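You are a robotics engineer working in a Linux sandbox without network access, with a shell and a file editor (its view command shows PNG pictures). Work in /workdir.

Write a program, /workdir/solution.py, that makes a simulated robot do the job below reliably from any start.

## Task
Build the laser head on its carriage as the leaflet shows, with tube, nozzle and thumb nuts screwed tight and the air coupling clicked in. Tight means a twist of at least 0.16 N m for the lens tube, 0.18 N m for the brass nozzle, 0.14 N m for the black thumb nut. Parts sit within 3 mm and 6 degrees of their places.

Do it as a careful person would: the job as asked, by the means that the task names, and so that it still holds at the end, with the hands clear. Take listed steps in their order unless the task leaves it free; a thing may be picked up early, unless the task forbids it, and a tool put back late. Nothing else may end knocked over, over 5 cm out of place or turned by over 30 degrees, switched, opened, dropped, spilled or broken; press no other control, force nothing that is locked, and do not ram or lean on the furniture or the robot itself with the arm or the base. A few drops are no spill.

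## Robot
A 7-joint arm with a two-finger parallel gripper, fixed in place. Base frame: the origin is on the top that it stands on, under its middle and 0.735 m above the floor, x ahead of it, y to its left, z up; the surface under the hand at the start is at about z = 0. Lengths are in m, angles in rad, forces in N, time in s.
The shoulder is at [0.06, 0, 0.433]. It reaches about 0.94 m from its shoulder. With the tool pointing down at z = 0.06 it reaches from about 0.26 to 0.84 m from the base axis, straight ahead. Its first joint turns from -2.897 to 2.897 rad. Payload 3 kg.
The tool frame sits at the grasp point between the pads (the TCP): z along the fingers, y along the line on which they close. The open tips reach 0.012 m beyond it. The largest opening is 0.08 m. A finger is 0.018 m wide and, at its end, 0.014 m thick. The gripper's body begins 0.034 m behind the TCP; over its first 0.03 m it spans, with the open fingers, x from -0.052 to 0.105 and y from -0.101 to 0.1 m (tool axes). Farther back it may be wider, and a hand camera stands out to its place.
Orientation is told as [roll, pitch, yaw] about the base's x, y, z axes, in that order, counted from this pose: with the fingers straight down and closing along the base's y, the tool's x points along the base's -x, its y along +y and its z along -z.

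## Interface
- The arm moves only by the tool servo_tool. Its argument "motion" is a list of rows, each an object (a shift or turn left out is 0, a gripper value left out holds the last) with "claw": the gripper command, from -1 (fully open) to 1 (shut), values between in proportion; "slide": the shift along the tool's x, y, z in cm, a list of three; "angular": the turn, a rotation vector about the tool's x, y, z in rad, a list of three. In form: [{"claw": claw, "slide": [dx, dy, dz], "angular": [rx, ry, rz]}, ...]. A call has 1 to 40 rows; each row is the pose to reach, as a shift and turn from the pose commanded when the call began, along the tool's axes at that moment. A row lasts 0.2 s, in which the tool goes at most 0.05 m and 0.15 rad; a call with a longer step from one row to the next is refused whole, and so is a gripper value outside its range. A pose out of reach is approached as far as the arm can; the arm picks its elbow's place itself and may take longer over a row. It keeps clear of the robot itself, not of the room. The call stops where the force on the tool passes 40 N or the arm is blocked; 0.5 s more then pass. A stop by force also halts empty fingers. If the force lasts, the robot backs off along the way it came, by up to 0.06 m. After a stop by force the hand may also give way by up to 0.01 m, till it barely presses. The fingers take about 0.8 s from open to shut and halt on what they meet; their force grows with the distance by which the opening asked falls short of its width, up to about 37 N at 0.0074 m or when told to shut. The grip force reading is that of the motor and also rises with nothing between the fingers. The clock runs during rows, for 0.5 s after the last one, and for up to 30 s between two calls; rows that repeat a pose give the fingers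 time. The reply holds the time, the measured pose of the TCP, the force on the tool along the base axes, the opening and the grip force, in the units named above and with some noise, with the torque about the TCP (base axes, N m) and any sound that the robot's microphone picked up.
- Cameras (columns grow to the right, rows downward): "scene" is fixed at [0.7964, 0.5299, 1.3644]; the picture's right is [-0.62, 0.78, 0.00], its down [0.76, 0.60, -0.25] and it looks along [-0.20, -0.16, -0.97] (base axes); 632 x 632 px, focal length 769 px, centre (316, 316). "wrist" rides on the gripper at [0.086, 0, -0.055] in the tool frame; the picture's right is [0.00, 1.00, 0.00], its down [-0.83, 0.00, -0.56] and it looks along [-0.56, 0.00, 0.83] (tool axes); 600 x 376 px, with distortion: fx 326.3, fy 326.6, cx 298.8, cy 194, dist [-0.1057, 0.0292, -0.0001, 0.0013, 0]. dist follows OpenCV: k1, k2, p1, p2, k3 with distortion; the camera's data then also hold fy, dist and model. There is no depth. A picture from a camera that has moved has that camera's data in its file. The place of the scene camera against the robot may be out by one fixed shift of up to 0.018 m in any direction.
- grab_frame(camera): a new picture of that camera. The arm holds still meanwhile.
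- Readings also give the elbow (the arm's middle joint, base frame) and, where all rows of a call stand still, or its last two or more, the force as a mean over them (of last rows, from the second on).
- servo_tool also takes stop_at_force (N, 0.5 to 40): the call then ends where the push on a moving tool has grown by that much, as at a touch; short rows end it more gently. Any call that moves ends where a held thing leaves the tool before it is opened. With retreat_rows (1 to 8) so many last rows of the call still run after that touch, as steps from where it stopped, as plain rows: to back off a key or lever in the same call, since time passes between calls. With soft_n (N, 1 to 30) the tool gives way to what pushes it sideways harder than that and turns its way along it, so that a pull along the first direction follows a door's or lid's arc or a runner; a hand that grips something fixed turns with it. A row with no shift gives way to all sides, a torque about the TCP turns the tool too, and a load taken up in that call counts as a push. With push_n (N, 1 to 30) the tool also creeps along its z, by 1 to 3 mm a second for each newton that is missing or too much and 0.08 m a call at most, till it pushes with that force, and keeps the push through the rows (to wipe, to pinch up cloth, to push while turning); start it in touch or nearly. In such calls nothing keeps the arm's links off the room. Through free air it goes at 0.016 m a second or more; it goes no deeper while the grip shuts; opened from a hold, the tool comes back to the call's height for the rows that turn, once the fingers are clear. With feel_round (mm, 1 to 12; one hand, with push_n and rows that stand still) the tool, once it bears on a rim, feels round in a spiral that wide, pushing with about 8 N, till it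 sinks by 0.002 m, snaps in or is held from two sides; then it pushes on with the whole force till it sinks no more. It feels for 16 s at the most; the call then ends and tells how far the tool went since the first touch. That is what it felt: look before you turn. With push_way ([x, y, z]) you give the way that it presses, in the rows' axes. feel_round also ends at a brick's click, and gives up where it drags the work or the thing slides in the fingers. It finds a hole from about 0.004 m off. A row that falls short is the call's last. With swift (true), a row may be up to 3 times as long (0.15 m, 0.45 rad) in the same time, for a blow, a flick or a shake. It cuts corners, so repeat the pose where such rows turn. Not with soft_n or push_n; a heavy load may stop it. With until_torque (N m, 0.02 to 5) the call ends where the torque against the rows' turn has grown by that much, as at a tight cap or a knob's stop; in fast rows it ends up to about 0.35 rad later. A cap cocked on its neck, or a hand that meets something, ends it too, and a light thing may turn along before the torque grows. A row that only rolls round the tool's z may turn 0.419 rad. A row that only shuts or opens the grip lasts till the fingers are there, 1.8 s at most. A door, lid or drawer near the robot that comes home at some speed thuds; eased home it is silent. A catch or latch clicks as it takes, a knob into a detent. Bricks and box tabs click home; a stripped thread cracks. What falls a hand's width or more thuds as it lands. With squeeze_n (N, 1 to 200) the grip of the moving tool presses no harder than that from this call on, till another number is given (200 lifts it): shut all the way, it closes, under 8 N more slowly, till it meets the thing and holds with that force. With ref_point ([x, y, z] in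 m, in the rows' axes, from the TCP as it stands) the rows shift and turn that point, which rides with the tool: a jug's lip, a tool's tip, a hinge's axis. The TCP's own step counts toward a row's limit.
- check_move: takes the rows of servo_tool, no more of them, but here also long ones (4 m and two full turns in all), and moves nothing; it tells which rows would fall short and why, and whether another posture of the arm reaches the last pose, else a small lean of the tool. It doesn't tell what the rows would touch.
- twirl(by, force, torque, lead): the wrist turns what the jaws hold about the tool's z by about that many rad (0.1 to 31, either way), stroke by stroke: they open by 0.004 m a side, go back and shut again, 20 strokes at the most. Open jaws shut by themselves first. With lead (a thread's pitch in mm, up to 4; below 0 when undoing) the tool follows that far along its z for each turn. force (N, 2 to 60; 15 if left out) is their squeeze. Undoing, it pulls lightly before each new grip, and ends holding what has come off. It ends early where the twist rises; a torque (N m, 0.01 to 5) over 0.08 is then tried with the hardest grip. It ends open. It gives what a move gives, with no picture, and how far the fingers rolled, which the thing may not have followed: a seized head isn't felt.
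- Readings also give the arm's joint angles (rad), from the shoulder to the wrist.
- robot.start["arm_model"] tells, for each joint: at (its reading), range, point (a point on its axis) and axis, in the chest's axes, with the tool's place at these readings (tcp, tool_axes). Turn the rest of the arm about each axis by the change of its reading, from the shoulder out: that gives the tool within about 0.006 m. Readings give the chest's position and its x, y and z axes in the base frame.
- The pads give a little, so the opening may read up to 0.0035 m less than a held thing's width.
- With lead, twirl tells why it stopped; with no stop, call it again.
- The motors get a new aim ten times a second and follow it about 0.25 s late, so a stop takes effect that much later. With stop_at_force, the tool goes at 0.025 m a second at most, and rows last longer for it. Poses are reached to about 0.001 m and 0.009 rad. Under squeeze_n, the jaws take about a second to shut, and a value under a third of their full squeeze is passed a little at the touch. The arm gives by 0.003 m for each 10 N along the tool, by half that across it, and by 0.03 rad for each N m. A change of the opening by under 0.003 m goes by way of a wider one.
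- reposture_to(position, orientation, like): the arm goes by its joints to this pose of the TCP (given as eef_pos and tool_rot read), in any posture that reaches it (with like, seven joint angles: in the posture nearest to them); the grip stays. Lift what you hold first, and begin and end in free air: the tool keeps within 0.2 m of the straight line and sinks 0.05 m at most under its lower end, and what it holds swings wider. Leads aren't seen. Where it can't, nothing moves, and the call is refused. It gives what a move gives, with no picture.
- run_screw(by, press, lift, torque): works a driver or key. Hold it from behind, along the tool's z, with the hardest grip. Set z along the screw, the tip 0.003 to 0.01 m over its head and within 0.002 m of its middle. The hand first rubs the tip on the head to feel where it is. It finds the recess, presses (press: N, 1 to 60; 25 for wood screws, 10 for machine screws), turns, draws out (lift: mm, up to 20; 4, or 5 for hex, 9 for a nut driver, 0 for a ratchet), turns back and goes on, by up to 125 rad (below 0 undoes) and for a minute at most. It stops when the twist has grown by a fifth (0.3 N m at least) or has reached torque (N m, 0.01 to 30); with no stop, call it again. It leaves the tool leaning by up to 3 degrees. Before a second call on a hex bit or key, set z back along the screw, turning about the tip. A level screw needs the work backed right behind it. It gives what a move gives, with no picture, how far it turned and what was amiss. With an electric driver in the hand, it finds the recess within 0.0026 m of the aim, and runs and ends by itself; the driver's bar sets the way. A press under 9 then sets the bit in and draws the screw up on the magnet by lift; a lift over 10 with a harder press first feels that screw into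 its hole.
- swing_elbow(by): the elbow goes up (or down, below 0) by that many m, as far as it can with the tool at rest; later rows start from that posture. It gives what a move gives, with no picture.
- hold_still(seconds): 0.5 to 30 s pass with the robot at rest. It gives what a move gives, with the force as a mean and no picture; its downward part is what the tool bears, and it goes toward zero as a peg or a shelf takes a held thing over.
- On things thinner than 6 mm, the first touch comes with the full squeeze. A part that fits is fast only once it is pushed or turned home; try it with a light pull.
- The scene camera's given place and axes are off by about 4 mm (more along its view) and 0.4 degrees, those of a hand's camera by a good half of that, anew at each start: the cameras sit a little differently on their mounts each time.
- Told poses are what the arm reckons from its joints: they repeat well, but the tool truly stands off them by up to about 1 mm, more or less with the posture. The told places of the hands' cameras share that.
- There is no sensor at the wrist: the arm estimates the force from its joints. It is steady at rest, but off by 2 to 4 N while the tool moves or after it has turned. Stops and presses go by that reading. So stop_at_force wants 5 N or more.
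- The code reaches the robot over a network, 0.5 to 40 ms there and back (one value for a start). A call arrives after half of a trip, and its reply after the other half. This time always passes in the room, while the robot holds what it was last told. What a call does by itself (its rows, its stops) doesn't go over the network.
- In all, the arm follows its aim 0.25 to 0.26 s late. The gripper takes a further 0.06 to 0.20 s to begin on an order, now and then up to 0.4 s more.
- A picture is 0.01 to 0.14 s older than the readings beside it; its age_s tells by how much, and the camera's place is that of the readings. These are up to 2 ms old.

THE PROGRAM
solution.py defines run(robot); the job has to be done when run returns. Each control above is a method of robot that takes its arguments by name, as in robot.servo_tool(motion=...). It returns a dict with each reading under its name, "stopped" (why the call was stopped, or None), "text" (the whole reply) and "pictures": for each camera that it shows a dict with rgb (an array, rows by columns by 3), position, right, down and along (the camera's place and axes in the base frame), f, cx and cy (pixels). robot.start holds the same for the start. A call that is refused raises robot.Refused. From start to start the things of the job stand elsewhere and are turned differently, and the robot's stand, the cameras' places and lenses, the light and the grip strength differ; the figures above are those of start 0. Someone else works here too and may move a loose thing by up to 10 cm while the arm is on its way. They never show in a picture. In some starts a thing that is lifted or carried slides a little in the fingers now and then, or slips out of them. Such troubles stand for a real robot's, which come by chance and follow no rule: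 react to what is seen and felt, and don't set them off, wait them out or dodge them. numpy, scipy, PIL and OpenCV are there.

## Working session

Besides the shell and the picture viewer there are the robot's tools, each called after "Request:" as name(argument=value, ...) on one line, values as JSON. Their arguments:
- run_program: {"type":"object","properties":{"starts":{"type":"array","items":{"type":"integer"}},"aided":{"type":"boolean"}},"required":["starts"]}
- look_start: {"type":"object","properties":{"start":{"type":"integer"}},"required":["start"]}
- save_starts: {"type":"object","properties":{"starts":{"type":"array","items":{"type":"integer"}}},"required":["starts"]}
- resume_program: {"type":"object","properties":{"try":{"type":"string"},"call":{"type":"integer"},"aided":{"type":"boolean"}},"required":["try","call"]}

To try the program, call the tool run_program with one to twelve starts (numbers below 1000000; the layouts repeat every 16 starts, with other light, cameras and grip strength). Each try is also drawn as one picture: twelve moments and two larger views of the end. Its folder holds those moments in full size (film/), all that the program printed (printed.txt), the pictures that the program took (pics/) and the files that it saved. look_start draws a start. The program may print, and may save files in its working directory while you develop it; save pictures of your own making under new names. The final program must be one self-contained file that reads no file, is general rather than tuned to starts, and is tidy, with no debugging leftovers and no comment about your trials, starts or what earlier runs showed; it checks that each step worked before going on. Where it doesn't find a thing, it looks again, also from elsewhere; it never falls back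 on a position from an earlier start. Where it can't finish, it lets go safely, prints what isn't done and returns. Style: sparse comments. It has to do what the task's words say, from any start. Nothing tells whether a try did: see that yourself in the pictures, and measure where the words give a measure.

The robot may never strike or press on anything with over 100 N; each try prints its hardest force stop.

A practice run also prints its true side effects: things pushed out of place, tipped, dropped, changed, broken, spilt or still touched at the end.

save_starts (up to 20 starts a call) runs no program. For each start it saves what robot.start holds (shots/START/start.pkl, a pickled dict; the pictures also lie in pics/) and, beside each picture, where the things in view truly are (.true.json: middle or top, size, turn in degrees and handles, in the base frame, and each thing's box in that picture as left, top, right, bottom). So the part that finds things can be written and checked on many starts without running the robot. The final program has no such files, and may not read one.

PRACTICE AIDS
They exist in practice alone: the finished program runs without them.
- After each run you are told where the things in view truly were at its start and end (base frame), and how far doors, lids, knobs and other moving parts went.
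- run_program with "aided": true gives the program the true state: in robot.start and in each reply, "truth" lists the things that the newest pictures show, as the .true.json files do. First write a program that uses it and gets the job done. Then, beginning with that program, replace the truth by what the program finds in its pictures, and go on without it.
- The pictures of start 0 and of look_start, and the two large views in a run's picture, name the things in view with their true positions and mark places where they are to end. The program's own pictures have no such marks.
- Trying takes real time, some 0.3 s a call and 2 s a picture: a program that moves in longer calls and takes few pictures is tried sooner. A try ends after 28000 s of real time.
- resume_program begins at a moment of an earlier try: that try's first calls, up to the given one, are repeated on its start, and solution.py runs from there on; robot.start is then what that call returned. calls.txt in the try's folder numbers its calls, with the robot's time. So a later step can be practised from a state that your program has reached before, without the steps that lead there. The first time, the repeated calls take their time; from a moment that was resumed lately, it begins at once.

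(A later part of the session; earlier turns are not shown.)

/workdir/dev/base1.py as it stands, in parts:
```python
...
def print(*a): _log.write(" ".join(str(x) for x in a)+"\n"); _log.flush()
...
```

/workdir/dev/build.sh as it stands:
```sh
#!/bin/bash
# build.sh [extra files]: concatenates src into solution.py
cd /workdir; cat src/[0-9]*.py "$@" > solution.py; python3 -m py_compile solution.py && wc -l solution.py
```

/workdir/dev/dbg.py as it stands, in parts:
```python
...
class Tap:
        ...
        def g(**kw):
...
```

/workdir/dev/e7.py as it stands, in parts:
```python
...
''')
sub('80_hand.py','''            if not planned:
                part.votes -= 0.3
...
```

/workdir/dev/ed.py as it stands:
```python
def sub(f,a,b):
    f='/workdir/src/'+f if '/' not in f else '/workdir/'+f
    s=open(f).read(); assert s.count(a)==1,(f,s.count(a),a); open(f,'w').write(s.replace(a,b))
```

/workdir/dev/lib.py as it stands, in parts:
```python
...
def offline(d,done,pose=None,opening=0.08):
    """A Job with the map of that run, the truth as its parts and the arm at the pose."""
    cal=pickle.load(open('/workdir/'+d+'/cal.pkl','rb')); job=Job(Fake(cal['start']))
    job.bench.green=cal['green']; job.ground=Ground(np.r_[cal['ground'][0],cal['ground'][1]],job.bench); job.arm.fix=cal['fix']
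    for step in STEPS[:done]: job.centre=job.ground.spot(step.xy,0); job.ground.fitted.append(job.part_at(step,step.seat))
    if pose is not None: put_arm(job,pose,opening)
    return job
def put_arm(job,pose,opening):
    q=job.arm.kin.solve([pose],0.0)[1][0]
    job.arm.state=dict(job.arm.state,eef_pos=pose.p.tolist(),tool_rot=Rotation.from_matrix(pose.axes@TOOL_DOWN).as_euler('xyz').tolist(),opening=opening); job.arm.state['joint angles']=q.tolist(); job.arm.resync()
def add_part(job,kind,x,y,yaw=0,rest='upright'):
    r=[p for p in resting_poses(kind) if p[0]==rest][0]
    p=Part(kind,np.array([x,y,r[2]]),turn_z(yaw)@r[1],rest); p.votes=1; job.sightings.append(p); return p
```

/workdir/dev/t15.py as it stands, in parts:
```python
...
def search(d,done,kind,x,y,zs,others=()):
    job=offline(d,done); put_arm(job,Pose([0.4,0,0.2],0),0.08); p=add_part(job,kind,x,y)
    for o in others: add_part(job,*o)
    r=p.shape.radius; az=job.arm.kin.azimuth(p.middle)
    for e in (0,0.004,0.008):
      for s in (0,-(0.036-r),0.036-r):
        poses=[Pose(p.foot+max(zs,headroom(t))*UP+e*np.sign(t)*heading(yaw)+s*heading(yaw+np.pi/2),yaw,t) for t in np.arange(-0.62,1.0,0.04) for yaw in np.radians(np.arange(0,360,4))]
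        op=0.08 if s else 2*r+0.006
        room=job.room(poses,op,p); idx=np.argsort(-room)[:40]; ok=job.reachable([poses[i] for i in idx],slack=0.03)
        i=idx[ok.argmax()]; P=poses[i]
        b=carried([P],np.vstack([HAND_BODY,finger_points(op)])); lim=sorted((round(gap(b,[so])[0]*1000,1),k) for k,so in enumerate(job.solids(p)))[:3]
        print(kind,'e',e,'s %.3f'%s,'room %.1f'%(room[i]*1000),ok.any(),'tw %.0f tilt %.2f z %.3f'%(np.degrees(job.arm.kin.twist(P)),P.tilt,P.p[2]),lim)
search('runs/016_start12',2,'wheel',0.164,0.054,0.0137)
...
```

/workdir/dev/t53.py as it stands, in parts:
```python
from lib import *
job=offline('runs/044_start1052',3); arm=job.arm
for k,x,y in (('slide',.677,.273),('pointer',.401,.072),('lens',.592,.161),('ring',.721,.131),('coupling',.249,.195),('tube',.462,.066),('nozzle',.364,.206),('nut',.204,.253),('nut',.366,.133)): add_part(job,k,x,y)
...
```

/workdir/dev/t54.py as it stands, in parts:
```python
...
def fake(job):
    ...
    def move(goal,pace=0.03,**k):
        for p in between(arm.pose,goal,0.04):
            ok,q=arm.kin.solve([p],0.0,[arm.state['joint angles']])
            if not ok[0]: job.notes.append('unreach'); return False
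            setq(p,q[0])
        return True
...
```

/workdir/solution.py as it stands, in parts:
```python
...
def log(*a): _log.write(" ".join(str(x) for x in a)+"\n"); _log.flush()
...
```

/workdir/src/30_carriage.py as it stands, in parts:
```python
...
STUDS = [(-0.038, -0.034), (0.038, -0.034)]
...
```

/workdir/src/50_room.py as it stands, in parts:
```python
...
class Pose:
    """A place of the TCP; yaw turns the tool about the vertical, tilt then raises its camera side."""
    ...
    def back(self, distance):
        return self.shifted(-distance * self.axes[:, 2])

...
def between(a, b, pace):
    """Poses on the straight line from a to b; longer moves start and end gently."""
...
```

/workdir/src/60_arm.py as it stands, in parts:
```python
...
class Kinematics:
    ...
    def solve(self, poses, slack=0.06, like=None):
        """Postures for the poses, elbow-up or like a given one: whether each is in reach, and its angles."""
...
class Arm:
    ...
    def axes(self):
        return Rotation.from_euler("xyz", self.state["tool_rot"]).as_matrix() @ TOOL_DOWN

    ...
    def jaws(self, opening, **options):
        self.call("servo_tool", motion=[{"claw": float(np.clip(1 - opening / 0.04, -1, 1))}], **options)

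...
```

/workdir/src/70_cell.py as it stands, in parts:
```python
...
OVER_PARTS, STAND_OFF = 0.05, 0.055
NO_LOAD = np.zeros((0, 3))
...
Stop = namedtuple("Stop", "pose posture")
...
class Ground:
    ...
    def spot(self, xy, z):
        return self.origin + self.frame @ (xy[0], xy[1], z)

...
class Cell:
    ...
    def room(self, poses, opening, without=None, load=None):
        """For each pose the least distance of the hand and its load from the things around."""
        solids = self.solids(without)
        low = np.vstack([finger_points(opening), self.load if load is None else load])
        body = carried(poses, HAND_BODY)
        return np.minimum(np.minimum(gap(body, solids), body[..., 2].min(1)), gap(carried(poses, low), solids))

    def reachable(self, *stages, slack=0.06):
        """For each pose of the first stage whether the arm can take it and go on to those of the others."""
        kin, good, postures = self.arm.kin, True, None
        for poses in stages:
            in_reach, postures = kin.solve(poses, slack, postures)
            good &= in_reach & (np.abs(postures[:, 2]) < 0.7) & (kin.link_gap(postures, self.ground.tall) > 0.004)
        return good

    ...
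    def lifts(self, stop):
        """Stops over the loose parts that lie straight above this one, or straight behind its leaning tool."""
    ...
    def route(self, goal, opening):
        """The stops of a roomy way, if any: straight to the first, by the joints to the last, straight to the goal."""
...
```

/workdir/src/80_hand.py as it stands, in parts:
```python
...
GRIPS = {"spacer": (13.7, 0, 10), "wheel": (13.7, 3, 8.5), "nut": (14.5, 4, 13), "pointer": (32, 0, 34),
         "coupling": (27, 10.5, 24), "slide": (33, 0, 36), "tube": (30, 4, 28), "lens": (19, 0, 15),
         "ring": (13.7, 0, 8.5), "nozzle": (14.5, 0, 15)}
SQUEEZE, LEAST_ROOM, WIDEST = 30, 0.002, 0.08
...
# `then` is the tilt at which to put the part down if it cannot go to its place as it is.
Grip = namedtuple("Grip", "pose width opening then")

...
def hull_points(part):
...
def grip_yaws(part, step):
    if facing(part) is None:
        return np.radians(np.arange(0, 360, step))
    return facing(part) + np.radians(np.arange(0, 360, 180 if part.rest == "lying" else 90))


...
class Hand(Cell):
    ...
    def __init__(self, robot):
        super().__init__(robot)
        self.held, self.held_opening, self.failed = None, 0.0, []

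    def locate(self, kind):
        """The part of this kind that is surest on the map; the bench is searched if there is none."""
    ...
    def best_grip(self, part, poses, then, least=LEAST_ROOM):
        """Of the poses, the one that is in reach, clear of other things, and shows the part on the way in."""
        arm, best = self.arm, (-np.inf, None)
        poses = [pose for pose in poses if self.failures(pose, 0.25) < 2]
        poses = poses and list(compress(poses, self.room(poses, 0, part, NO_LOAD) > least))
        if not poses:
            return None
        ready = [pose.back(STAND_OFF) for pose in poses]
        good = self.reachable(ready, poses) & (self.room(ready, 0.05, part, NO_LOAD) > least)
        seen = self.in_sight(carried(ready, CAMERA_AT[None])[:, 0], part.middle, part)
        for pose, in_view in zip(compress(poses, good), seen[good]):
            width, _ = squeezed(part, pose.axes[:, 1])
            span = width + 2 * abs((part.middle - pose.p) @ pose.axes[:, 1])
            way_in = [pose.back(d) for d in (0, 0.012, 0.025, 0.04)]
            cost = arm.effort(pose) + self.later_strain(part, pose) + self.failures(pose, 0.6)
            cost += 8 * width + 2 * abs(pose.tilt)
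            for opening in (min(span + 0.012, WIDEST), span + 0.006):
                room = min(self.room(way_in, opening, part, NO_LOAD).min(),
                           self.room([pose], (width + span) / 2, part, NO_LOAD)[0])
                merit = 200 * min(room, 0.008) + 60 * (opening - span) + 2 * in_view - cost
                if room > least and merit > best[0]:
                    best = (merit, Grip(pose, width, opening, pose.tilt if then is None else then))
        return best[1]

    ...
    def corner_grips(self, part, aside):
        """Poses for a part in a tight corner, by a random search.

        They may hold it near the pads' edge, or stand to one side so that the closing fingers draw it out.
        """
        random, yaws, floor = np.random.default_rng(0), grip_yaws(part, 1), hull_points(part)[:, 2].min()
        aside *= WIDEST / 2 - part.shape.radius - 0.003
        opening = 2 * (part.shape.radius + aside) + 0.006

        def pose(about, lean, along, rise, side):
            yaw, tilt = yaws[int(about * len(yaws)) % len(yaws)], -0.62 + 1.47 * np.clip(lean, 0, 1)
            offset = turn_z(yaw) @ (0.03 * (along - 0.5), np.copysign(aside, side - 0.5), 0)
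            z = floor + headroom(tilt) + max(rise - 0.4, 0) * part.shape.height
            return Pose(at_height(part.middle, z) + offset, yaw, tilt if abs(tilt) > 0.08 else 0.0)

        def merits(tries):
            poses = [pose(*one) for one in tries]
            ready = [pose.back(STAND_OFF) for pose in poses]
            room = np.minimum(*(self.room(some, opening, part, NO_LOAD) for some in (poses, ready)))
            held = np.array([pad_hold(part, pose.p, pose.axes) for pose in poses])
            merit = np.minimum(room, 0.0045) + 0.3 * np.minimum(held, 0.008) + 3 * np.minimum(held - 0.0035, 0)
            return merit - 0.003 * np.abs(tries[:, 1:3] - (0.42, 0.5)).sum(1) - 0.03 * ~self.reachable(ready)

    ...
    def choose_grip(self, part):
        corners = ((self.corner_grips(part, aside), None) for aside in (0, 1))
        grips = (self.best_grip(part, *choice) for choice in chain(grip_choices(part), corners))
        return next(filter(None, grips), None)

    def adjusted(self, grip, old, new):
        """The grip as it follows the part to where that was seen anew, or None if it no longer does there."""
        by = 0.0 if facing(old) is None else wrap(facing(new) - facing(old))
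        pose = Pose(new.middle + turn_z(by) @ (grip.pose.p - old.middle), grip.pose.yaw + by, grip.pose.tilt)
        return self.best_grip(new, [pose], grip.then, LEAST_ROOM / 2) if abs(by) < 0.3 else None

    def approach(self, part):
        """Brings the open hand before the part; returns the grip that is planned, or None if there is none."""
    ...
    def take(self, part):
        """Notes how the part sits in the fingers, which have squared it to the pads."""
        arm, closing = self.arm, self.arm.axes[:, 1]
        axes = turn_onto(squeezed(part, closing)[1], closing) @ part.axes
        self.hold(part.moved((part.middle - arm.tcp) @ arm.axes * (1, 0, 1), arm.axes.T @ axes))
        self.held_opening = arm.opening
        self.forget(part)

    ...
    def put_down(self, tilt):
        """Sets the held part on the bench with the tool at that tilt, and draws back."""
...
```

```bash
cd /workdir/dev; cat > p1.py <<'EOF'
from ed import sub
sub('80_hand.py','''        corners = ((self.corner_grips(part, aside), None) for aside in (0, 1))
''','''        corners = ((self.corner_grips(part, aside), None, least)
                   for least in (LEAST_ROOM, LEAST_ROOM / 4) for aside in (0, 1))
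''')
sub('80_hand.py','''        return self.best_grip(new, [pose], grip.then, LEAST_ROOM / 2) if abs(by) < 0.3 else None''',
'''        return self.best_grip(new, [pose], grip.then, min(grip.room, LEAST_ROOM) - 0.001) if abs(by) < 0.3 else None''')
sub('80_hand.py','''Grip(pose, width, opening, pose.tilt if then is None else then))''','''Grip(pose, width, opening, room, pose.tilt if then is None else then))''')
sub('80_hand.py','''Grip = namedtuple("Grip", "pose width opening then")''','''Grip = namedtuple("Grip", "pose width opening room then")''')
sub('80_hand.py','''        random, yaws, floor = np.random.default_rng(0), grip_yaws(part, 1), hull_points(part)[:, 2].min()
''','''        random, yaws, floor = self.random, grip_yaws(part, 1), hull_points(part)[:, 2].min()
''')
sub('80_hand.py','''        self.held, self.held_opening, self.failed = None, 0.0, []
''','''        self.held, self.held_opening, self.failed = None, 0.0, []
        self.random = np.random.default_rng(0)
''')
EOF
python p1.py; rm p1.py
cat > t55.py <<'EOF'
from t54 import *
def two(seed):
    cv2.setNumThreads(1); r=np.random.default_rng(seed); job=offline(['runs/044_start1052','runs/044_start1020','runs/044_start1036','runs/044_start1004'][seed%4],3); g=job.ground; arm=job.arm; fake(job); job.random=r
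    for k,x,y in (('slide',.677,.273),('pointer',.401,.072),('lens',.592,.161),('ring',.721,.131),('coupling',.249,.195),('tube',.462,.066),('nozzle',.364,.206),('nut',.204,.253),('nut',.366,.133)): add_part(job,k,x,y)
    d=r.normal(size=2)*0.0013; p=add_part(job,'wheel',0.164+d[0],0.054+d[1]); put_arm(job,Pose(g.spot(STUDS[0],0.13),0.3),0.02)
    gr=job.approach(p)
    if not gr: return seed,d,'none'
    arm.move(gr.pose); arm.jaws(gr.width); job.take(p)
    try: job.put_down(gr.then); res='ok'
    except Trouble as e: res=str(e)
    return seed,(d*1000).round(1),res,round(gr.pose.yaw,2),round(gr.pose.tilt,2),round(gr.opening,3),round(gr.room*1000,1),job.notes
with Pool(2) as P:
    for r in P.map(two,range(14),1): print(*r)
EOF
time timeout 200 python t55.py 0 0 0
```

```text
0 [ 0.2 -0.2] ok 2.84 -0.61 0.08 4.2 []
1 [0.4 1.1] ok 2.88 -0.61 0.08 4.1 []
2 [ 0.2 -0.7] ok 2.9 -0.61 0.08 4.2 []
3 [ 2.7 -3.3] ok 3.02 -0.61 0.042 2.8 []
4 [-0.0008 -0.0002] none
5 [-1.  -1.7] ok 2.9 -0.62 0.08 3.0 []
6 [1.4 2.3] ok 2.83 -0.61 0.08 4.6 []
7 [0.  0.4] ok 2.83 -0.61 0.08 4.3 []
8 [-0.0023 -0.0017] none
9 [-1.   0.3] ok 2.84 -0.62 0.08 3.5 []
10 [-1.4 -0.9] ok 2.84 -0.62 0.08 3.1 []
11 [0.  1.8] ok 2.79 -0.61 0.08 4.4 []
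12 [-0.   1.4] ok 2.84 -0.61 0.08 4.2 []
13 [ 2.4 -4. ] ok 2.9 -0.61 0.08 4.4 []
real	1m18.884s
user	2m20.990s
sys	0m6.848s
```

```bash
cd /workdir/dev; time timeout 330 python t54.py 100 112 0.1 | cut -c1-150
```

```text
156
nogrip0 108 12 wheel [0.191 0.001] [0.289 0.186] 0.19 [] [] 13.8
nogrip0 110 14 tube [ 0.936 -0.014] [-0.407  0.147] 0.94 [] [] 6.5
real	1m19.065s
user	2m30.893s
sys	0m1.444s
```

```bash
cd /workdir/dev; cat > t56.py <<'EOF'
from t54 import *
def two(seed):
    cv2.setNumThreads(1); r=np.random.default_rng(seed); job=offline('runs/044_start1052',3); g=job.ground; arm=job.arm; fake(job); job.random=r
    for k,x,y in (('slide',.677,.273),('pointer',.401,.072),('lens',.592,.161),('ring',.721,.131),('coupling',.249,.195),('tube',.462,.066),('nozzle',.364,.206),('nut',.204,.253),('nut',.366,.133)): add_part(job,k,x,y)
    d=[(-0.0008,-0.0002),(-0.0023,-0.0017)][seed%2]; p=add_part(job,'wheel',0.164+d[0],0.054+d[1]); put_arm(job,Pose(g.spot(STUDS[0],0.13),0.3),0.02)
    out=[]
    for aside in (0,1,1):
        poses=job.corner_grips(p,aside); ready=[q.back(STAND_OFF) for q in poses]
        gr=job.best_grip(p,poses,None,0.0005)
        out.append((aside,len(poses),[(round(q.yaw,2),round(q.tilt,2)) for q in poses[:1]],'room %.1f'%(job.room(poses,0.08 if aside else 0.036,p,NO_LOAD).max()*1000),'r1',int(job.reachable(ready).sum()),'r2',int(job.reachable(ready,poses).sum()),'rr %.1f'%(job.room(ready,0.05,p,NO_LOAD).max()*1000),gr and round(gr.room*1000,1)))
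    return out
with Pool(2) as P:
    for r in P.map(two,range(6),1):
        for x in r: print(*x)
EOF
time timeout 200 python t56.py 0 0 0
```

```text
0 10 [(3.09, -0.62)] room 0.0 r1 10 r2 10 rr 6.7 None
1 10 [(5.97, 0.64)] room 5.4 r1 10 r2 10 rr 18.7 2.7
1 10 [(5.97, 0.64)] room 4.8 r1 10 r2 10 rr 20.0 3.8
0 10 [(3.11, -0.62)] room -0.9 r1 10 r2 10 rr 10.7 None
1 10 [(5.95, 0.64)] room 4.3 r1 10 r2 10 rr 18.7 2.3
1 10 [(5.97, 0.66)] room 4.1 r1 10 r2 10 rr 18.7 2.2
0 10 [(3.09, -0.61)] room -0.0 r1 10 r2 10 rr 12.2 None
1 10 [(5.95, 0.63)] room 4.8 r1 10 r2 10 rr 18.8 3.9
1 10 [(5.97, 0.64)] room 4.6 r1 10 r2 10 rr 18.9 2.9
0 10 [(3.11, -0.61)] room -0.9 r1 10 r2 10 rr 7.3 None
1 10 [(5.97, 0.66)] room 4.1 r1 10 r2 9 rr 18.4 2.5
1 9 [(5.95, 0.65)] room 4.0 r1 9 r2 9 rr 18.2 2.2
0 10 [(3.07, -0.61)] room 0.3 r1 10 r2 10 rr 12.6 None
1 10 [(5.97, 0.64)] room 4.9 r1 10 r2 10 rr 19.0 3.7
1 10 [(5.97, 0.64)] room 4.8 r1 10 r2 10 rr 18.8 2.7
0 10 [(3.11, -0.62)] room -0.9 r1 10 r2 10 rr 9.2 None
1 10 [(5.95, 0.64)] room 4.2 r1 10 r2 10 rr 18.2 1.2
1 10 [(5.95, 0.64)] room 4.2 r1 10 r2 10 rr 18.8 2.2
real	0m33.910s
user	1m2.212s
sys	0m3.543s
```

```bash
cd /workdir/dev; cat > t57.py <<'EOF'
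from t54 import *
r=np.random.default_rng(1); job=offline('runs/044_start1052',3); g=job.ground; arm=job.arm; fake(job); job.random=r
for k,x,y in (('slide',.677,.273),('pointer',.401,.072),('lens',.592,.161),('ring',.721,.131),('coupling',.249,.195),('tube',.462,.066),('nozzle',.364,.206),('nut',.204,.253),('nut',.366,.133)): add_part(job,k,x,y)
p=add_part(job,'wheel',0.164-0.0008,0.054-0.0002); put_arm(job,Pose(g.spot(STUDS[0],0.13),0.3),0.02)
for n in range(2):
    gr=job.best_grip(p,job.corner_grips(p,1),None,0.0005); goal=gr.pose.back(STAND_OFF); print(gr.pose.p,gr.pose.yaw,gr.pose.tilt,goal.p)
    last=Stop(goal,arm.kin.solve([goal],0.02)[1][0]); print(last.posture)
    for s in job.lifts(last):
        rr=job.room([goal]+between(goal,s.pose,0.015),gr.opening); print(s.pose.p,s.posture.round(2),rr.min().round(4),rr[-1].round(4))
    t=time.time(); s=job.route(goal,gr.opening); print(s and [x.pose.p for x in s],time.time()-t)
    ok=job.approach(p); print('approach',ok and (ok.pose.yaw,ok.pose.tilt),job.notes,len(job.failed)); job.failed=[]
    if ok:
        arm.move(ok.pose); arm.jaws(ok.width); job.take(p); job.put_down(ok.then); print('put',job.notes); break
EOF
time timeout 200 python t57.py 0 0 0
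```

```text
[0.1729 0.0738 0.0165] 2.8448866807507573 -0.6097793999493013 [0.2031 0.0646 0.0616]
[ 0.3325  0.4963  0.0294  2.8819  0.9366  0.4322 -3.4616]
[0.2031 0.0646 0.065 ] [ 0.33  0.48  0.03  2.89  0.92  0.44 -3.45] 0.0192 0.0196
[0.2053 0.0639 0.065 ] [ 0.32  0.48  0.03  2.89  0.9   0.44 -3.44] 0.0173 0.0173
[0.2031 0.0646 0.08  ] [ 0.32  0.4   0.03  2.93  0.85  0.46 -3.38] 0.0192 0.022
[0.2154 0.0609 0.08  ] [ 0.27  0.4   0.02  2.91  0.76  0.47 -3.34] 0.0094 0.0094
[0.2031 0.0646 0.1   ] [ 0.3   0.3   0.02  2.98  0.74  0.5  -3.29] 0.0192 0.0192
[0.2287 0.0568 0.1   ] [ 0.21  0.3   0.02  2.93  0.59  0.53 -3.22] 0.0014 0.0026
[0.2031 0.0646 0.125 ] [ 0.34  0.16 -0.05  3.03  0.64  0.58 -3.2 ] 0.0184 0.0184
[0.2454 0.0517 0.125 ] [ 0.15  0.19  0.01  2.93  0.44  0.63 -3.12] 0.0004 0.002
[0.2721 0.0435 0.165 ] [ 0.08  0.05  0.    2.89  0.3   0.8  -3.04] 0.0006 0.0067
[0.3189 0.0292 0.235 ] [ 0.01 -0.11  0.    2.76  0.2   1.08 -2.98] 0.0007 0.0313
[0.2031 0.0646 0.335 ] [ 0.5  -0.9  -0.44  3.02 -0.01  1.49 -2.53] 0.0109 0.0109
[0.3857 0.0088 0.335 ] [-0.05 -0.16 -0.    2.49  0.14  1.41 -2.96] 0.0006 0.0691
[array([0.518, 0.221, 0.162]), array([0.2031, 0.0646, 0.1   ])] 0.22933578491210938
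approach (5.82939970166106, 0.7017475781064869) [] 0
put ['back']
real	0m13.631s
user	0m13.008s
sys	0m0.616s
```

```bash
cd /workdir/dev; cat > t58.py <<'EOF'
from t54 import *
def two(seed):
    cv2.setNumThreads(1); r=np.random.default_rng(seed); job=offline('runs/044_start1052',3); g=job.ground; arm=job.arm; fake(job); job.random=r; out=[]
    for k,x,y in (('slide',.677,.273),('pointer',.401,.072),('lens',.592,.161),('ring',.721,.131),('coupling',.249,.195),('tube',.462,.066),('nozzle',.364,.206),('nut',.204,.253),('nut',.366,.133)): add_part(job,k,x,y)
    d=r.normal(size=2)*0.0013; p=add_part(job,'wheel',0.164+d[0],0.054+d[1]); put_arm(job,Pose(g.spot(STUDS[0],0.13),0.3),0.02)
    cg=job.corner_grips
    def spy(part,aside):
        ps=cg(part,aside); out.append((aside,len(ps),[(round(q.yaw,2),round(q.tilt,2),round(float((q.p-part.middle)@q.axes[:,1]),3)) for q in ps[:1]],(job.room(ps,0.08 if aside else 0.036,part,NO_LOAD).max()*1000).round(1))); return ps
    job.corner_grips=spy
    for n in range(2):
        gr=job.approach(p); out.append(('->',gr and round(gr.pose.tilt,2),len(job.failed)))
        if gr: break
    return out
with Pool(2) as P:
    for r in P.map(two,(4,8),1):
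        for x in r: print(*x)
EOF
time timeout 200 python t58.py 0 0 0
```

```text
0 10 [(3.09, -0.61, -0.0)] 0.1
1 10 [(5.97, 0.64, 0.022)] 4.9
0 10 [(3.05, -0.61, 0.0)] 0.2
1 10 [(5.97, 0.64, 0.022)] 4.6
-> None 0
0 10 [(3.07, -0.62, 0.0)] 0.1
1 10 [(5.95, 0.64, 0.022)] 4.8
-> 0.69 0
0 9 [(3.11, -0.62, -0.0)] -0.9
1 10 [(5.97, 0.66, 0.022)] 4.1
0 9 [(3.11, -0.61, 0.0)] -0.8
1 10 [(5.95, 0.64, 0.022)] 4.0
-> None 0
0 10 [(3.11, -0.62, 0.0)] -0.9
1 10 [(5.97, 0.66, 0.022)] 3.9
-> -0.62 0
real	0m21.576s
user	0m39.539s
sys	0m2.273s
```

```bash
cd /workdir/dev; cat > p1.py <<'EOF'
from ed import sub
sub('80_hand.py','''            ready = [pose.back(STAND_OFF) for pose in poses]
            room = np.minimum(*(self.room(some, opening, part, NO_LOAD) for some in (poses, ready)))
''','''            stages = [[pose.back(d) for pose in poses] for d in (0, 0.018, 0.036, STAND_OFF)]
            room = np.min([self.room(stage, opening, part, NO_LOAD) for stage in stages], 0)
''')
sub('80_hand.py','''- 0.03 * ~self.reachable(ready)''','''- 0.03 * ~self.reachable(stages[-1])''')
EOF
python p1.py; rm p1.py; sed -i 's/range(14)/range(0,40,4)/' t55.py; time timeout 200 python t55.py 0 0 0; cd ..; awk 'length>120{print FILENAME": "FNR}' src/*.py; dev/build.sh; python -m pyflakes solution.py 2>&1 | head
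```

```text
0 [ 0.2 -0.2] ok 2.84 -0.61 0.08 4.4 []
4 [-0.8 -0.2] ok 5.88 0.66 0.08 2.6 ['back']
8 [-2.3 -1.7] ok 2.86 -0.62 0.08 2.1 []
12 [-0.   1.4] ok 2.84 -0.61 0.08 4.4 []
16 [-0.8  0.8] ok 5.9 0.64 0.08 2.1 []
20 [-0.5  1.6] ok 5.93 0.66 0.08 2.5 []
24 [1.8 0.4] ok 3.04 -0.61 0.042 2.3 []
28 [-1.6  0.2] ok 2.84 -0.62 0.08 3.0 []
32 [1.2 1. ] ok 5.93 0.65 0.08 2.8 []
36 [-1.4 -0.4] ok 2.84 -0.61 0.08 3.1 []
2050 solution.py
python3.13: No module named pyflakes
real	1m18.129s
user	2m24.268s
sys	0m6.119s
```

```bash
cd /workdir; cp solution.py bak/clean_0248.py; cp -r src bak/src_0248; grep -c "log(\|pickle\|open(" solution.py
```

```text
4
```

Request:
run_program(starts=[1096,1097,1098,1099,1100,1101,1102,1103,1104,1105,1106,1107])

```text
start 1096: the program ran to its end; ended at 1007 s after 314 calls; force stops 0; side effects: none; picture: runs/045_start1096/film.png
truly, at the start (base frame, m): blue mirror slide middle [0.65, 0.282, 0.018], turned -20.0 degrees; red dot pointer middle [0.558, 0.002, 0.017], turned 108.0 degrees; mounted lens middle [0.763, 0.313, 0.008], turned -30.0 degrees; red seal ring middle [0.502, 0.318, 0.004], turned 68.0 degrees; steel spacer middle [0.544, 0.042, 0.005], turned -173.0 degrees; white guide wheel middle [0.661, 0.033, 0.006], turned 177.0 degrees; steel spacer middle [0.391, -0.089, 0.005], turned 102.0 degrees; white guide wheel middle [0.422, 0.207, 0.006], turned 122.0 degrees; air coupling middle [0.697, 0.268, 0.015], turned -119.0 degrees; lens tube middle [0.509, 0.212, 0.018], turned 168.0 degrees; brass nozzle middle [0.737, 0.395, 0.021], turned 111.0 degrees; black thumb nut middle [0.319, 0.088, 0.007], turned -3.0 degrees; black thumb nut middle [0.47, 0.152, 0.007], turned -171.0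 degrees; drilled block middle [0.509, -0.071, 0.008], turned -135.0 degrees; leaflet middle [0.782, -0.052, 0.133], turned -135.0 degrees
truly, at the end (base frame, m): blue mirror slide middle [0.646, 0.165, 0.06], turned -135.0 degrees; red dot pointer middle [0.593, 0.094, 0.059], turned 92.0 degrees; white guide wheel middle [0.546, 0.15, 0.05], turned 174.0 degrees; white guide wheel middle [0.6, 0.204, 0.05], turned 120.0 degrees; air coupling middle [0.575, 0.112, 0.065], turned -127.0 degrees; lens tube middle [0.615, 0.134, 0.078], turned 25.0 degrees; brass nozzle middle [0.615, 0.134, 0.11], turned 140.0 degrees; black thumb nut middle [0.546, 0.15, 0.062], turned 78.0 degrees; black thumb nut middle [0.6, 0.204, 0.062], turned 2.0 degrees; leaflet middle [0.782, -0.052, 0.133], turned -135.0 degrees; drilled block middle [0.509, -0.071, 0.008], turned -135.0 degrees

start 1097: the program ran to its end; ended at 1156 s after 378 calls; force stops 0; side effects: none; picture: runs/045_start1097/film.png
truly, at the start (base frame, m): blue mirror slide middle [0.49, 0.593, 0.018], turned -31.0 degrees; red dot pointer middle [0.454, 0.24, 0.017], turned -132.0 degrees; mounted lens middle [0.599, 0.525, 0.008], turned -92.0 degrees; red seal ring middle [0.586, 0.33, 0.004], turned -11.0 degrees; steel spacer middle [0.2, 0.101, 0.005], turned -36.0 degrees; white guide wheel middle [0.278, 0.234, 0.006], turned -121.0 degrees; steel spacer middle [0.345, -0.06, 0.005], turned 142.0 degrees; white guide wheel middle [0.212, 0.388, 0.006], turned -57.0 degrees; air coupling middle [0.54, 0.37, 0.015], turned -45.0 degrees; lens tube middle [0.359, 0.472, 0.018], turned 125.0 degrees; brass nozzle middle [0.444, 0.442, 0.021], turned 9.0 degrees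; black thumb nut middle [0.115, 0.396, 0.007], turned -115.0 degrees; black thumb nut middle [0.334, 0.387, 0.007], turned -147.0 degrees
truly, at the end (base frame, m): blue mirror slide middle [0.434, 0.307, 0.06], turned -135.0 degrees; red dot pointer middle [0.381, 0.236, 0.059], turned -129.0 degrees; steel spacer middle [0.334, 0.291, 0.039], turned -33.0 degrees; white guide wheel middle [0.388, 0.345, 0.05], turned -89.0 degrees; steel spacer middle [0.387, 0.345, 0.039], turned -59.0 degrees; white guide wheel middle [0.334, 0.292, 0.05], turned -76.0 degrees; air coupling middle [0.363, 0.254, 0.065], turned -39.0 degrees; lens tube middle [0.403, 0.276, 0.078], turned -116.0 degrees; brass nozzle middle [0.403, 0.276, 0.11], turned 37.0 degrees; black thumb nut middle [0.334, 0.291, 0.062], turned 1.0 degrees; black thumb nut middle [0.387, 0.345, 0.062], turned -102.0 degrees; leaflet middle [0.552, 0.087, 0.133], turned -135.0 degrees; drilled block middle [0.297, 0.071, 0.008], turned -135.0 degrees

start 1098: the program ran to its end; ended at 1094 s after 361 calls; force stops 0; side effects: none; picture: runs/045_start1098/film.png
truly, at the start (base frame, m): blue mirror slide middle [0.481, 0.682, 0.018], turned 21.0 degrees; red dot pointer middle [0.292, 0.372, 0.017], turned 68.0 degrees; mounted lens middle [0.271, 0.74, 0.008], turned -120.0 degrees; red seal ring middle [0.133, 0.735, 0.004], turned -91.0 degrees; steel spacer middle [0.214, 0.127, 0.005], turned 100.0 degrees; white guide wheel middle [0.219, 0.324, 0.006], turned 7.0 degrees; steel spacer middle [0.075, 0.397, 0.005], turned -129.0 degrees; white guide wheel middle [0.08, 0.492, 0.006], turned 177.0 degrees; air coupling middle [0.212, 0.52, 0.015], turned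 -168.0 degrees; lens tube middle [0.186, 0.558, 0.018], turned 59.0 degrees; brass nozzle middle [0.421, 0.588, 0.021], turned -179.0 degrees; black thumb nut middle [0.222, 0.437, 0.007], turned 138.0 degrees; black thumb nut middle [0.285, 0.236, 0.007], turned -174.0 degrees; drilled block middle [0.41, 0.31, 0.008], turned -90.0 degrees; leaflet middle [0.57, 0.421, 0.133], turned -94.0 degrees
truly, at the end (base frame, m): blue mirror slide middle [0.34, 0.574, 0.06], turned -90.0 degrees; red dot pointer middle [0.353, 0.486, 0.059], turned 77.0 degrees; white guide wheel middle [0.28, 0.568, 0.05], turned 1.0 degrees; white guide wheel middle [0.28, 0.492, 0.05], turned 159.0 degrees; air coupling middle [0.327, 0.486, 0.065], turned 35.0 degrees; lens tube middle [0.34, 0.53, 0.078], turned -97.0 degrees; brass nozzle middle [0.34, 0.53, 0.11], turned 22.0 degrees; black thumb nut middle [0.28, 0.568, 0.062], turned 132.0 degrees; black thumb nut middle [0.28, 0.492, 0.062], turned -68.0 degrees; leaflet middle [0.57, 0.421, 0.133], turned -94.0 degrees; drilled block middle [0.41, 0.31, 0.008], turned -90.0 degrees

start 1099: the program ran to its end; ended at 1066 s after 327 calls; force stops 0; side effects: none; picture: runs/045_start1099/film.png
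truly, at the start (base frame, m): blue mirror slide middle [0.62, 0.473, 0.018], turned -53.0 degrees; red dot pointer middle [0.181, -0.043, 0.017], turned 70.0 degrees; mounted lens middle [0.495, 0.405, 0.008], turned 49.0 degrees; red seal ring middle [0.592, 0.515, 0.004], turned -44.0 degrees; steel spacer middle [0.172, 0.142, 0.005], turned 21.0 degrees; white guide wheel middle [0.297, 0.211, 0.006], turned 19.0 degrees; steel spacer middle [0.226, 0.367, 0.005], turned -68.0 degrees; white guide wheel middle [0.339, 0.318, 0.006], turned -23.0 degrees; air coupling middle [0.489, 0.08, 0.015], turned -44.0 degrees; lens tube middle [0.59, 0.186, 0.018], turned 128.0 degrees; brass nozzle middle [0.365, 0.41, 0.021], turned 166.0 degrees; black thumb nut middle [0.414, 0.095, 0.007], turned 84.0 degrees; black thumb nut middle [0.253, 0.163, 0.007], turned 33.0 degrees; leaflet middle [0.609, -0.024, 0.133], turned -133.0 degrees; drilled block middle [0.368, 0.0, 0.008], turned -135.0 degrees
truly, at the end (base frame, m): blue mirror slide middle [0.505, 0.236, 0.06], turned -135.0 degrees; red dot pointer middle [0.452, 0.165, 0.059], turned 68.0 degrees; white guide wheel middle [0.458, 0.275, 0.05], turned 12.0 degrees; white guide wheel middle [0.404, 0.22, 0.05], turned -40.0 degrees; air coupling middle [0.433, 0.183, 0.065], turned -26.0 degrees; lens tube middle [0.474, 0.205, 0.078], turned -159.0 degrees; brass nozzle middle [0.474, 0.205, 0.11], turned -162.0 degrees; black thumb nut middle [0.458, 0.275, 0.062], turned 169.0 degrees; black thumb nut middle [0.404, 0.221, 0.062], turned 141.0 degrees; leaflet middle [0.609, -0.024, 0.133], turned -133.0 degrees

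start 1100: the program ran to its end; ended at 1092 s after 330 calls; force stops 0; side effects: none; picture: runs/045_start1100/film.png
truly, at the start (base frame, m): blue mirror slide middle [0.677, 0.273, 0.018], turned -9.0 degrees; red dot pointer middle [0.401, 0.072, 0.017], turned 113.0 degrees; mounted lens middle [0.592, 0.161, 0.008], turned -19.0 degrees; red seal ring middle [0.721, 0.131, 0.004], turned -68.0 degrees; steel spacer middle [0.576, 0.243, 0.005], turned -168.0 degrees; white guide wheel middle [0.164, 0.054, 0.006], turned 85.0 degrees; steel spacer middle [0.563, 0.29, 0.005], turned 179.0 degrees; white guide wheel middle [0.398, 0.291, 0.006], turned 72.0 degrees; air coupling middle [0.249, 0.195, 0.015], turned 87.0 degrees; lens tube middle [0.462, 0.066, 0.018], turned 100.0 degrees; brass nozzle middle [0.364, 0.206, 0.021], turned 102.0 degrees; black thumb nut middle [0.204, 0.253, 0.007], turned -6.0 degrees; black thumb nut middle [0.366, 0.133, 0.007], turned -17.0 degrees; leaflet middle [0.477, -0.091, 0.133], turned 174.0 degrees; drilled block middle [0.26, 0.09, 0.008], turned 180.0 degrees
truly, at the end (base frame, m): blue mirror slide middle [0.524, 0.16, 0.06], turned -179.0 degrees; red dot pointer middle [0.436, 0.147, 0.059], turned 125.0 degrees; white guide wheel middle [0.442, 0.22, 0.05], turned 41.0 degrees; white guide wheel middle [0.518, 0.22, 0.05], turned 57.0 degrees; air coupling middle [0.436, 0.173, 0.065], turned 65.0 degrees; lens tube middle [0.48, 0.16, 0.078], turned -163.0 degrees; brass nozzle middle [0.48, 0.16, 0.11], turned -156.0 degrees; black thumb nut middle [0.442, 0.22, 0.062], turned 99.0 degrees; black thumb nut middle [0.518, 0.22, 0.062], turned -6.0 degrees; leaflet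 middle [0.477, -0.091, 0.133], turned 174.0 degrees; drilled block middle [0.26, 0.09, 0.008], turned 180.0 degrees

start 1101: the program ran to its end; ended at 1140 s after 372 calls; force stops 0; side effects: none; picture: runs/045_start1101/film.png
truly, at the start (base frame, m): blue mirror slide middle [0.676, -0.455, 0.018], turned 102.0 degrees; red dot pointer middle [0.316, -0.433, 0.017], turned -164.0 degrees; mounted lens middle [0.719, -0.329, 0.008], turned -98.0 degrees; red seal ring middle [0.599, -0.447, 0.004], turned -166.0 degrees; steel spacer middle [0.287, -0.06, 0.005], turned -41.0 degrees; white guide wheel middle [0.369, -0.135, 0.006], turned 104.0 degrees; steel spacer middle [0.286, -0.234, 0.005], turned -22.0 degrees; white guide wheel middle [0.588, -0.326, 0.006], turned 123.0 degrees; air coupling middle [0.499, -0.214, 0.015], turned 107.0 degrees; lens tube middle [0.779, -0.258, 0.018], turned -180.0 degrees; brass nozzle middle [0.618, -0.508, 0.021], turned 44.0 degrees; black thumb nut middle [0.096, -0.158, 0.007], turned -158.0 degrees; black thumb nut middle [0.458, 0.036, 0.007], turned -92.0 degrees; leaflet middle [0.158, -0.457, 0.133], turned 134.0 degrees; drilled block middle [0.177, -0.191, 0.008], turned 135.0 degrees
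truly, at the end (base frame, m): blue mirror slide middle [0.413, -0.328, 0.06], turned 134.0 degrees; red dot pointer middle [0.341, -0.275, 0.059], turned -150.0 degrees; white guide wheel middle [0.451, -0.281, 0.05], turned 60.0 degrees; white guide wheel middle [0.397, -0.227, 0.05], turned 114.0 degrees; air coupling middle [0.36, -0.257, 0.065], turned 85.0 degrees; lens tube middle [0.382, -0.297, 0.078], turned -68.0 degrees; brass nozzle middle [0.382, -0.297, 0.11], turned 123.0 degrees; black thumb nut middle [0.397, -0.228, 0.062], turned 15.0 degrees; black thumb nut middle [0.451, -0.281, 0.062], turned 68.0 degrees; leaflet middle [0.158, -0.457, 0.133], turned 134.0 degrees

start 1102: the program ran to its end; ended at 1044 s after 323 calls; force stops 0; side effects: none; picture: runs/045_start1102/film.png
truly, at the start (base frame, m): blue mirror slide middle [0.395, 0.12, 0.018], turned -179.0 degrees; red dot pointer middle [0.359, 0.115, 0.017], turned 98.0 degrees; mounted lens middle [0.679, 0.23, 0.008], turned 7.0 degrees; red seal ring middle [0.652, 0.313, 0.004], turned 45.0 degrees; steel spacer middle [0.289, 0.292, 0.005], turned -50.0 degrees; white guide wheel middle [0.444, 0.295, 0.006], turned -61.0 degrees; steel spacer middle [0.415, 0.065, 0.005], turned 4.0 degrees; white guide wheel middle [0.655, 0.177, 0.006], turned 92.0 degrees; air coupling middle [0.407, 0.372, 0.015], turned -108.0 degrees; lens tube middle [0.894, 0.063, 0.018], turned 151.0 degrees; brass nozzle middle [0.696, 0.034, 0.021], turned 89.0 degrees; black thumb nut middle [0.237, 0.175, 0.007], turned 41.0 degrees; black thumb nut middle [0.418, 0.189, 0.007], turned 155.0 degrees
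truly, at the end (base frame, m): blue mirror slide middle [0.574, 0.11, 0.06], turned 180.0 degrees; red dot pointer middle [0.486, 0.097, 0.059], turned 112.0 degrees; white guide wheel middle [0.568, 0.17, 0.05], turned -75.0 degrees; white guide wheel middle [0.492, 0.17, 0.05], turned 102.0 degrees; air coupling middle [0.486, 0.123, 0.065], turned -115.0 degrees; lens tube middle [0.53, 0.11, 0.078], turned -122.0 degrees; brass nozzle middle [0.53, 0.11, 0.11], turned -85.0 degrees; black thumb nut middle [0.492, 0.17, 0.062], turned 147.0 degrees; black thumb nut middle [0.568, 0.17, 0.062], turned -69.0 degrees; leaflet middle [0.446, -0.1, 0.133], turned 178.0 degrees; drilled block middle [0.31, 0.04, 0.008], turned 180.0 degrees

start 1103: the program ran to its end; ended at 1215 s after 401 calls; force stops 0; side effects: none; picture: runs/045_start1103/film.png
truly, at the start (base frame, m): blue mirror slide middle [0.738, 0.323, 0.018], turned 88.0 degrees; red dot pointer middle [0.513, 0.093, 0.017], turned -69.0 degrees; mounted lens middle [0.581, 0.116, 0.008], turned -64.0 degrees; red seal ring middle [0.747, 0.138, 0.004], turned 96.0 degrees; steel spacer middle [0.241, 0.094, 0.005], turned 99.0 degrees; white guide wheel middle [0.384, 0.376, 0.006], turned 95.0 degrees; steel spacer middle [0.399, 0.111, 0.005], turned -56.0 degrees; white guide wheel middle [0.413, 0.304, 0.006], turned -129.0 degrees; air coupling middle [0.457, 0.219, 0.023], turned 104.0 degrees; lens tube middle [0.622, 0.453, 0.018], turned -65.0 degrees; brass nozzle middle [0.6, 0.349, 0.021], turned -71.0 degrees; black thumb nut middle [0.439, 0.47, 0.007], turned -140.0 degrees; black thumb nut middle [0.492, 0.433, 0.007], turned -174.0 degrees; leaflet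 middle [0.454, -0.056, 0.133], turned 179.0 degrees; drilled block middle [0.31, 0.14, 0.008], turned 180.0 degrees
truly, at the end (base frame, m): blue mirror slide middle [0.574, 0.21, 0.06], turned 179.0 degrees; red dot pointer middle [0.486, 0.197, 0.059], turned -59.0 degrees; white guide wheel middle [0.492, 0.27, 0.05], turned 72.0 degrees; white guide wheel middle [0.568, 0.27, 0.05], turned 159.0 degrees; air coupling middle [0.486, 0.223, 0.065], turned 83.0 degrees; lens tube middle [0.53, 0.21, 0.078], turned -77.0 degrees; brass nozzle middle [0.53, 0.21, 0.11], turned -79.0 degrees; black thumb nut middle [0.492, 0.27, 0.062], turned -16.0 degrees; black thumb nut middle [0.568, 0.27, 0.062], turned 54.0 degrees; leaflet middle [0.454, -0.056, 0.133], turned 179.0 degrees; drilled block middle [0.31, 0.14, 0.008], turned 180.0 degrees

start 1104: the program ran to its end; ended at 1102 s after 351 calls; force stops 0; side effects: none; picture: runs/045_start1104/film.png
truly, at the start (base frame, m): blue mirror slide middle [0.863, 0.255, 0.018], turned 167.0 degrees; red dot pointer middle [0.336, 0.062, 0.017], turned -136.0 degrees; mounted lens middle [0.581, 0.026, 0.008], turned -67.0 degrees; red seal ring middle [0.719, 0.129, 0.004], turned -10.0 degrees; steel spacer middle [0.361, 0.235, 0.005], turned -43.0 degrees; white guide wheel middle [0.457, 0.327, 0.006], turned -147.0 degrees; steel spacer middle [0.299, 0.364, 0.005], turned 93.0 degrees; white guide wheel middle [0.296, -0.068, 0.006], turned -62.0 degrees; lens tube middle [0.73, 0.033, 0.018], turned 34.0 degrees; brass nozzle middle [0.652, 0.178, 0.021], turned 165.0 degrees; black thumb nut middle [0.471, 0.012, 0.007], turned -43.0 degrees; black thumb nut middle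 [0.205, 0.382, 0.007], turned 122.0 degrees
truly, at the end (base frame, m): blue mirror slide middle [0.524, 0.11, 0.06], turned 180.0 degrees; red dot pointer middle [0.436, 0.097, 0.059], turned -162.0 degrees; white guide wheel middle [0.518, 0.17, 0.05], turned -164.0 degrees; white guide wheel middle [0.442, 0.17, 0.05], turned -97.0 degrees; air coupling middle [0.436, 0.123, 0.065], turned 141.0 degrees; lens tube middle [0.48, 0.11, 0.078], turned 45.0 degrees; brass nozzle middle [0.48, 0.11, 0.11], turned -177.0 degrees; black thumb nut middle [0.518, 0.17, 0.062], turned 18.0 degrees; black thumb nut middle [0.442, 0.17, 0.062], turned -166.0 degrees; leaflet middle [0.577, -0.154, 0.133], turned -177.0 degrees; drilled block middle [0.26, 0.04, 0.008], turned 180.0 degrees

start 1105: the program ran to its end; ended at 1103 s after 337 calls; force stops 0; side effects: none; picture: runs/045_start1105/film.png
truly, at the start (base frame, m): blue mirror slide middle [0.089, 0.31, 0.018], turned 82.0 degrees; red dot pointer middle [0.694, 0.038, 0.017], turned -20.0 degrees; mounted lens middle [0.244, 0.337, 0.008], turned 52.0 degrees; red seal ring middle [0.362, 0.301, 0.004], turned 40.0 degrees; steel spacer middle [0.775, 0.334, 0.005], turned 164.0 degrees; white guide wheel middle [0.632, 0.19, 0.006], turned 83.0 degrees; steel spacer middle [0.465, 0.092, 0.005], turned -115.0 degrees; white guide wheel middle [0.45, 0.341, 0.006], turned -28.0 degrees; air coupling middle [0.576, 0.213, 0.015], turned -78.0 degrees; lens tube middle [0.646, 0.247, 0.018], turned 115.0 degrees; brass nozzle middle [0.256, 0.002, 0.021], turned -42.0 degrees; black thumb nut middle [0.708, 0.232, 0.007], turned -21.0 degrees; black thumb nut middle [0.564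, 0.061, 0.007], turned -29.0 degrees; leaflet middle [0.401, 0.485, 0.133], turned 1.0 degrees; drilled block middle [0.69, 0.31, 0.008], turned 0.0 degrees
truly, at the end (base frame, m): blue mirror slide middle [0.426, 0.24, 0.06], turned 1.0 degrees; red dot pointer middle [0.514, 0.253, 0.059], turned 31.0 degrees; white guide wheel middle [0.432, 0.18, 0.05], turned -1.0 degrees; white guide wheel middle [0.508, 0.18, 0.05], turned -47.0 degrees; air coupling middle [0.514, 0.227, 0.065], turned -70.0 degrees; lens tube middle [0.47, 0.24, 0.078], turned 149.0 degrees; brass nozzle middle [0.47, 0.24, 0.11], turned 118.0 degrees; black thumb nut middle [0.432, 0.18, 0.062], turned 100.0 degrees; black thumb nut middle [0.508, 0.18, 0.062], turned 33.0 degrees; leaflet middle [0.401, 0.485, 0.133], turned 1.0 degrees; drilled block middle [0.69, 0.31, 0.008], turned 0.0 degrees

start 1106: the program ran to its end; ended at 1135 s after 355 calls; force stops 0; side effects: none; picture: runs/045_start1106/film.png
truly, at the start (base frame, m): blue mirror slide middle [0.324, 0.727, 0.018], turned 98.0 degrees; red dot pointer middle [0.085, 0.277, 0.017], turned -129.0 degrees; mounted lens middle [0.246, 0.61, 0.008], turned 8.0 degrees; red seal ring middle [0.518, 0.553, 0.004], turned 92.0 degrees; steel spacer middle [0.154, 0.368, 0.005], turned 147.0 degrees; white guide wheel middle [0.012, 0.485, 0.006], turned 87.0 degrees; steel spacer middle [0.275, 0.307, 0.005], turned -71.0 degrees; white guide wheel middle [0.313, 0.629, 0.006], turned 158.0 degrees; air coupling middle [0.356, 0.378, 0.015], turned -166.0 degrees; lens tube middle [0.361, 0.667, 0.018], turned 142.0 degrees; brass nozzle middle [0.374, 0.57, 0.021], turned 154.0 degrees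; black thumb nut middle [0.209, 0.383, 0.007], turned -91.0 degrees; black thumb nut middle [0.251, 0.146, 0.007], turned -20.0 degrees; leaflet middle [0.534, 0.342, 0.133], turned -137.0 degrees; drilled block middle [0.191, 0.247, 0.008], turned -135.0 degrees
truly, at the end (base frame, m): blue mirror slide middle [0.328, 0.483, 0.06], turned -134.0 degrees; red dot pointer middle [0.275, 0.412, 0.059], turned 166.0 degrees; white guide wheel middle [0.228, 0.468, 0.05], turned 60.0 degrees; white guide wheel middle [0.281, 0.522, 0.05], turned 107.0 degrees; air coupling middle [0.257, 0.431, 0.065], turned -154.0 degrees; lens tube middle [0.297, 0.453, 0.078], turned 142.0 degrees; brass nozzle middle [0.297, 0.453, 0.11], turned 120.0 degrees; black thumb nut middle [0.281, 0.522, 0.062], turned -73.0 degrees; black thumb nut middle [0.228, 0.468, 0.062], turned 152.0 degrees; leaflet middle [0.534, 0.342, 0.133], turned -137.0 degrees; drilled block middle [0.191, 0.247, 0.008], turned -135.0 degrees

start 1107: the program ran to its end; ended at 1073 s after 353 calls; force stops 0; side effects: none; picture: runs/045_start1107/film.png
truly, at the start (base frame, m): blue mirror slide middle [0.715, -0.404, 0.018], turned -121.0 degrees; red dot pointer middle [0.487, 0.059, 0.017], turned 69.0 degrees; mounted lens middle [0.396, -0.406, 0.008], turned -147.0 degrees; red seal ring middle [0.73, -0.463, 0.004], turned 101.0 degrees; steel spacer middle [0.425, -0.19, 0.005], turned 94.0 degrees; white guide wheel middle [0.358, -0.329, 0.006], turned -61.0 degrees; steel spacer middle [0.327, -0.225, 0.005], turned 44.0 degrees; white guide wheel middle [0.697, -0.313, 0.006], turned -37.0 degrees; air coupling middle [0.147, -0.19, 0.015], turned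 10.0 degrees; lens tube middle [0.553, -0.34, 0.018], turned -140.0 degrees; brass nozzle middle [0.613, -0.149, 0.021], turned 173.0 degrees; black thumb nut middle [0.283, -0.273, 0.007], turned -6.0 degrees; black thumb nut middle [0.368, -0.148, 0.007], turned -124.0 degrees; leaflet middle [0.281, -0.481, 0.133], turned 134.0 degrees; drilled block middle [0.247, -0.191, 0.008], turned 135.0 degrees
truly, at the end (base frame, m): blue mirror slide middle [0.484, -0.328, 0.06], turned 135.0 degrees; red dot pointer middle [0.412, -0.275, 0.059], turned 49.0 degrees; white guide wheel middle [0.522, -0.282, 0.05], turned -49.0 degrees; white guide wheel middle [0.468, -0.228, 0.05], turned -39.0 degrees; air coupling middle [0.431, -0.257, 0.065], turned 38.0 degrees; lens tube middle [0.453, -0.297, 0.078], turned 20.0 degrees; brass nozzle middle [0.453, -0.297, 0.11], turned -100.0 degrees; black thumb nut middle [0.468, -0.228, 0.062], turned -150.0 degrees; black thumb nut middle [0.522, -0.281, 0.062], turned -58.0 degrees; leaflet middle [0.281, -0.481, 0.133], turned 134.0 degrees
```

```bash
cd /workdir; cmp solution.py bak/clean_0248.py && echo same; grep -n "log(\|pickle\|open(" solution.py | cut -c1-110; cat runs/045_*/printed.txt | wc -c; ls runs/045_start1096/film | tail -5; python -c "
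import cv2; print(cv2.imread('runs/045_start1096/film.png').shape)"; grep -l until_torque dev/*.py; tail -n2 runs/045_start1096/calls.txt; for d in runs/045_*; do echo -n "${d#runs/045_start}:$(grep -c twirl $d/calls.txt) "; done
```

```text
same
94:    red, green, blue = np.moveaxis(np.log(cv2.GaussianBlur(light, (0, 0), 2) + 1e-4), -1, 0)
96:    lack, weight = (cv2.GaussianBlur(image, (0, 0), 20) for image in ((np.log(0.06) - green) * bench, bench
238:    logs = np.log(light + 0.003)
658:            masks = template(kind, pose, yaw, slope, 1.3 ** round(np.log(distance) / np.log(1.3)), cell)
0
07_270s.png
08_452s.png
09_608s.png
10_821s.png
11_1007s.png
(1000, 1280, 3)
313 1002.9 s servo_tool
314 1006.8 s servo_tool
1096:10 1097:10 1098:9 1099:11 1100:10 1101:10 1102:10 1103:10 1104:10 1105:11 1106:11 1107:10 
```

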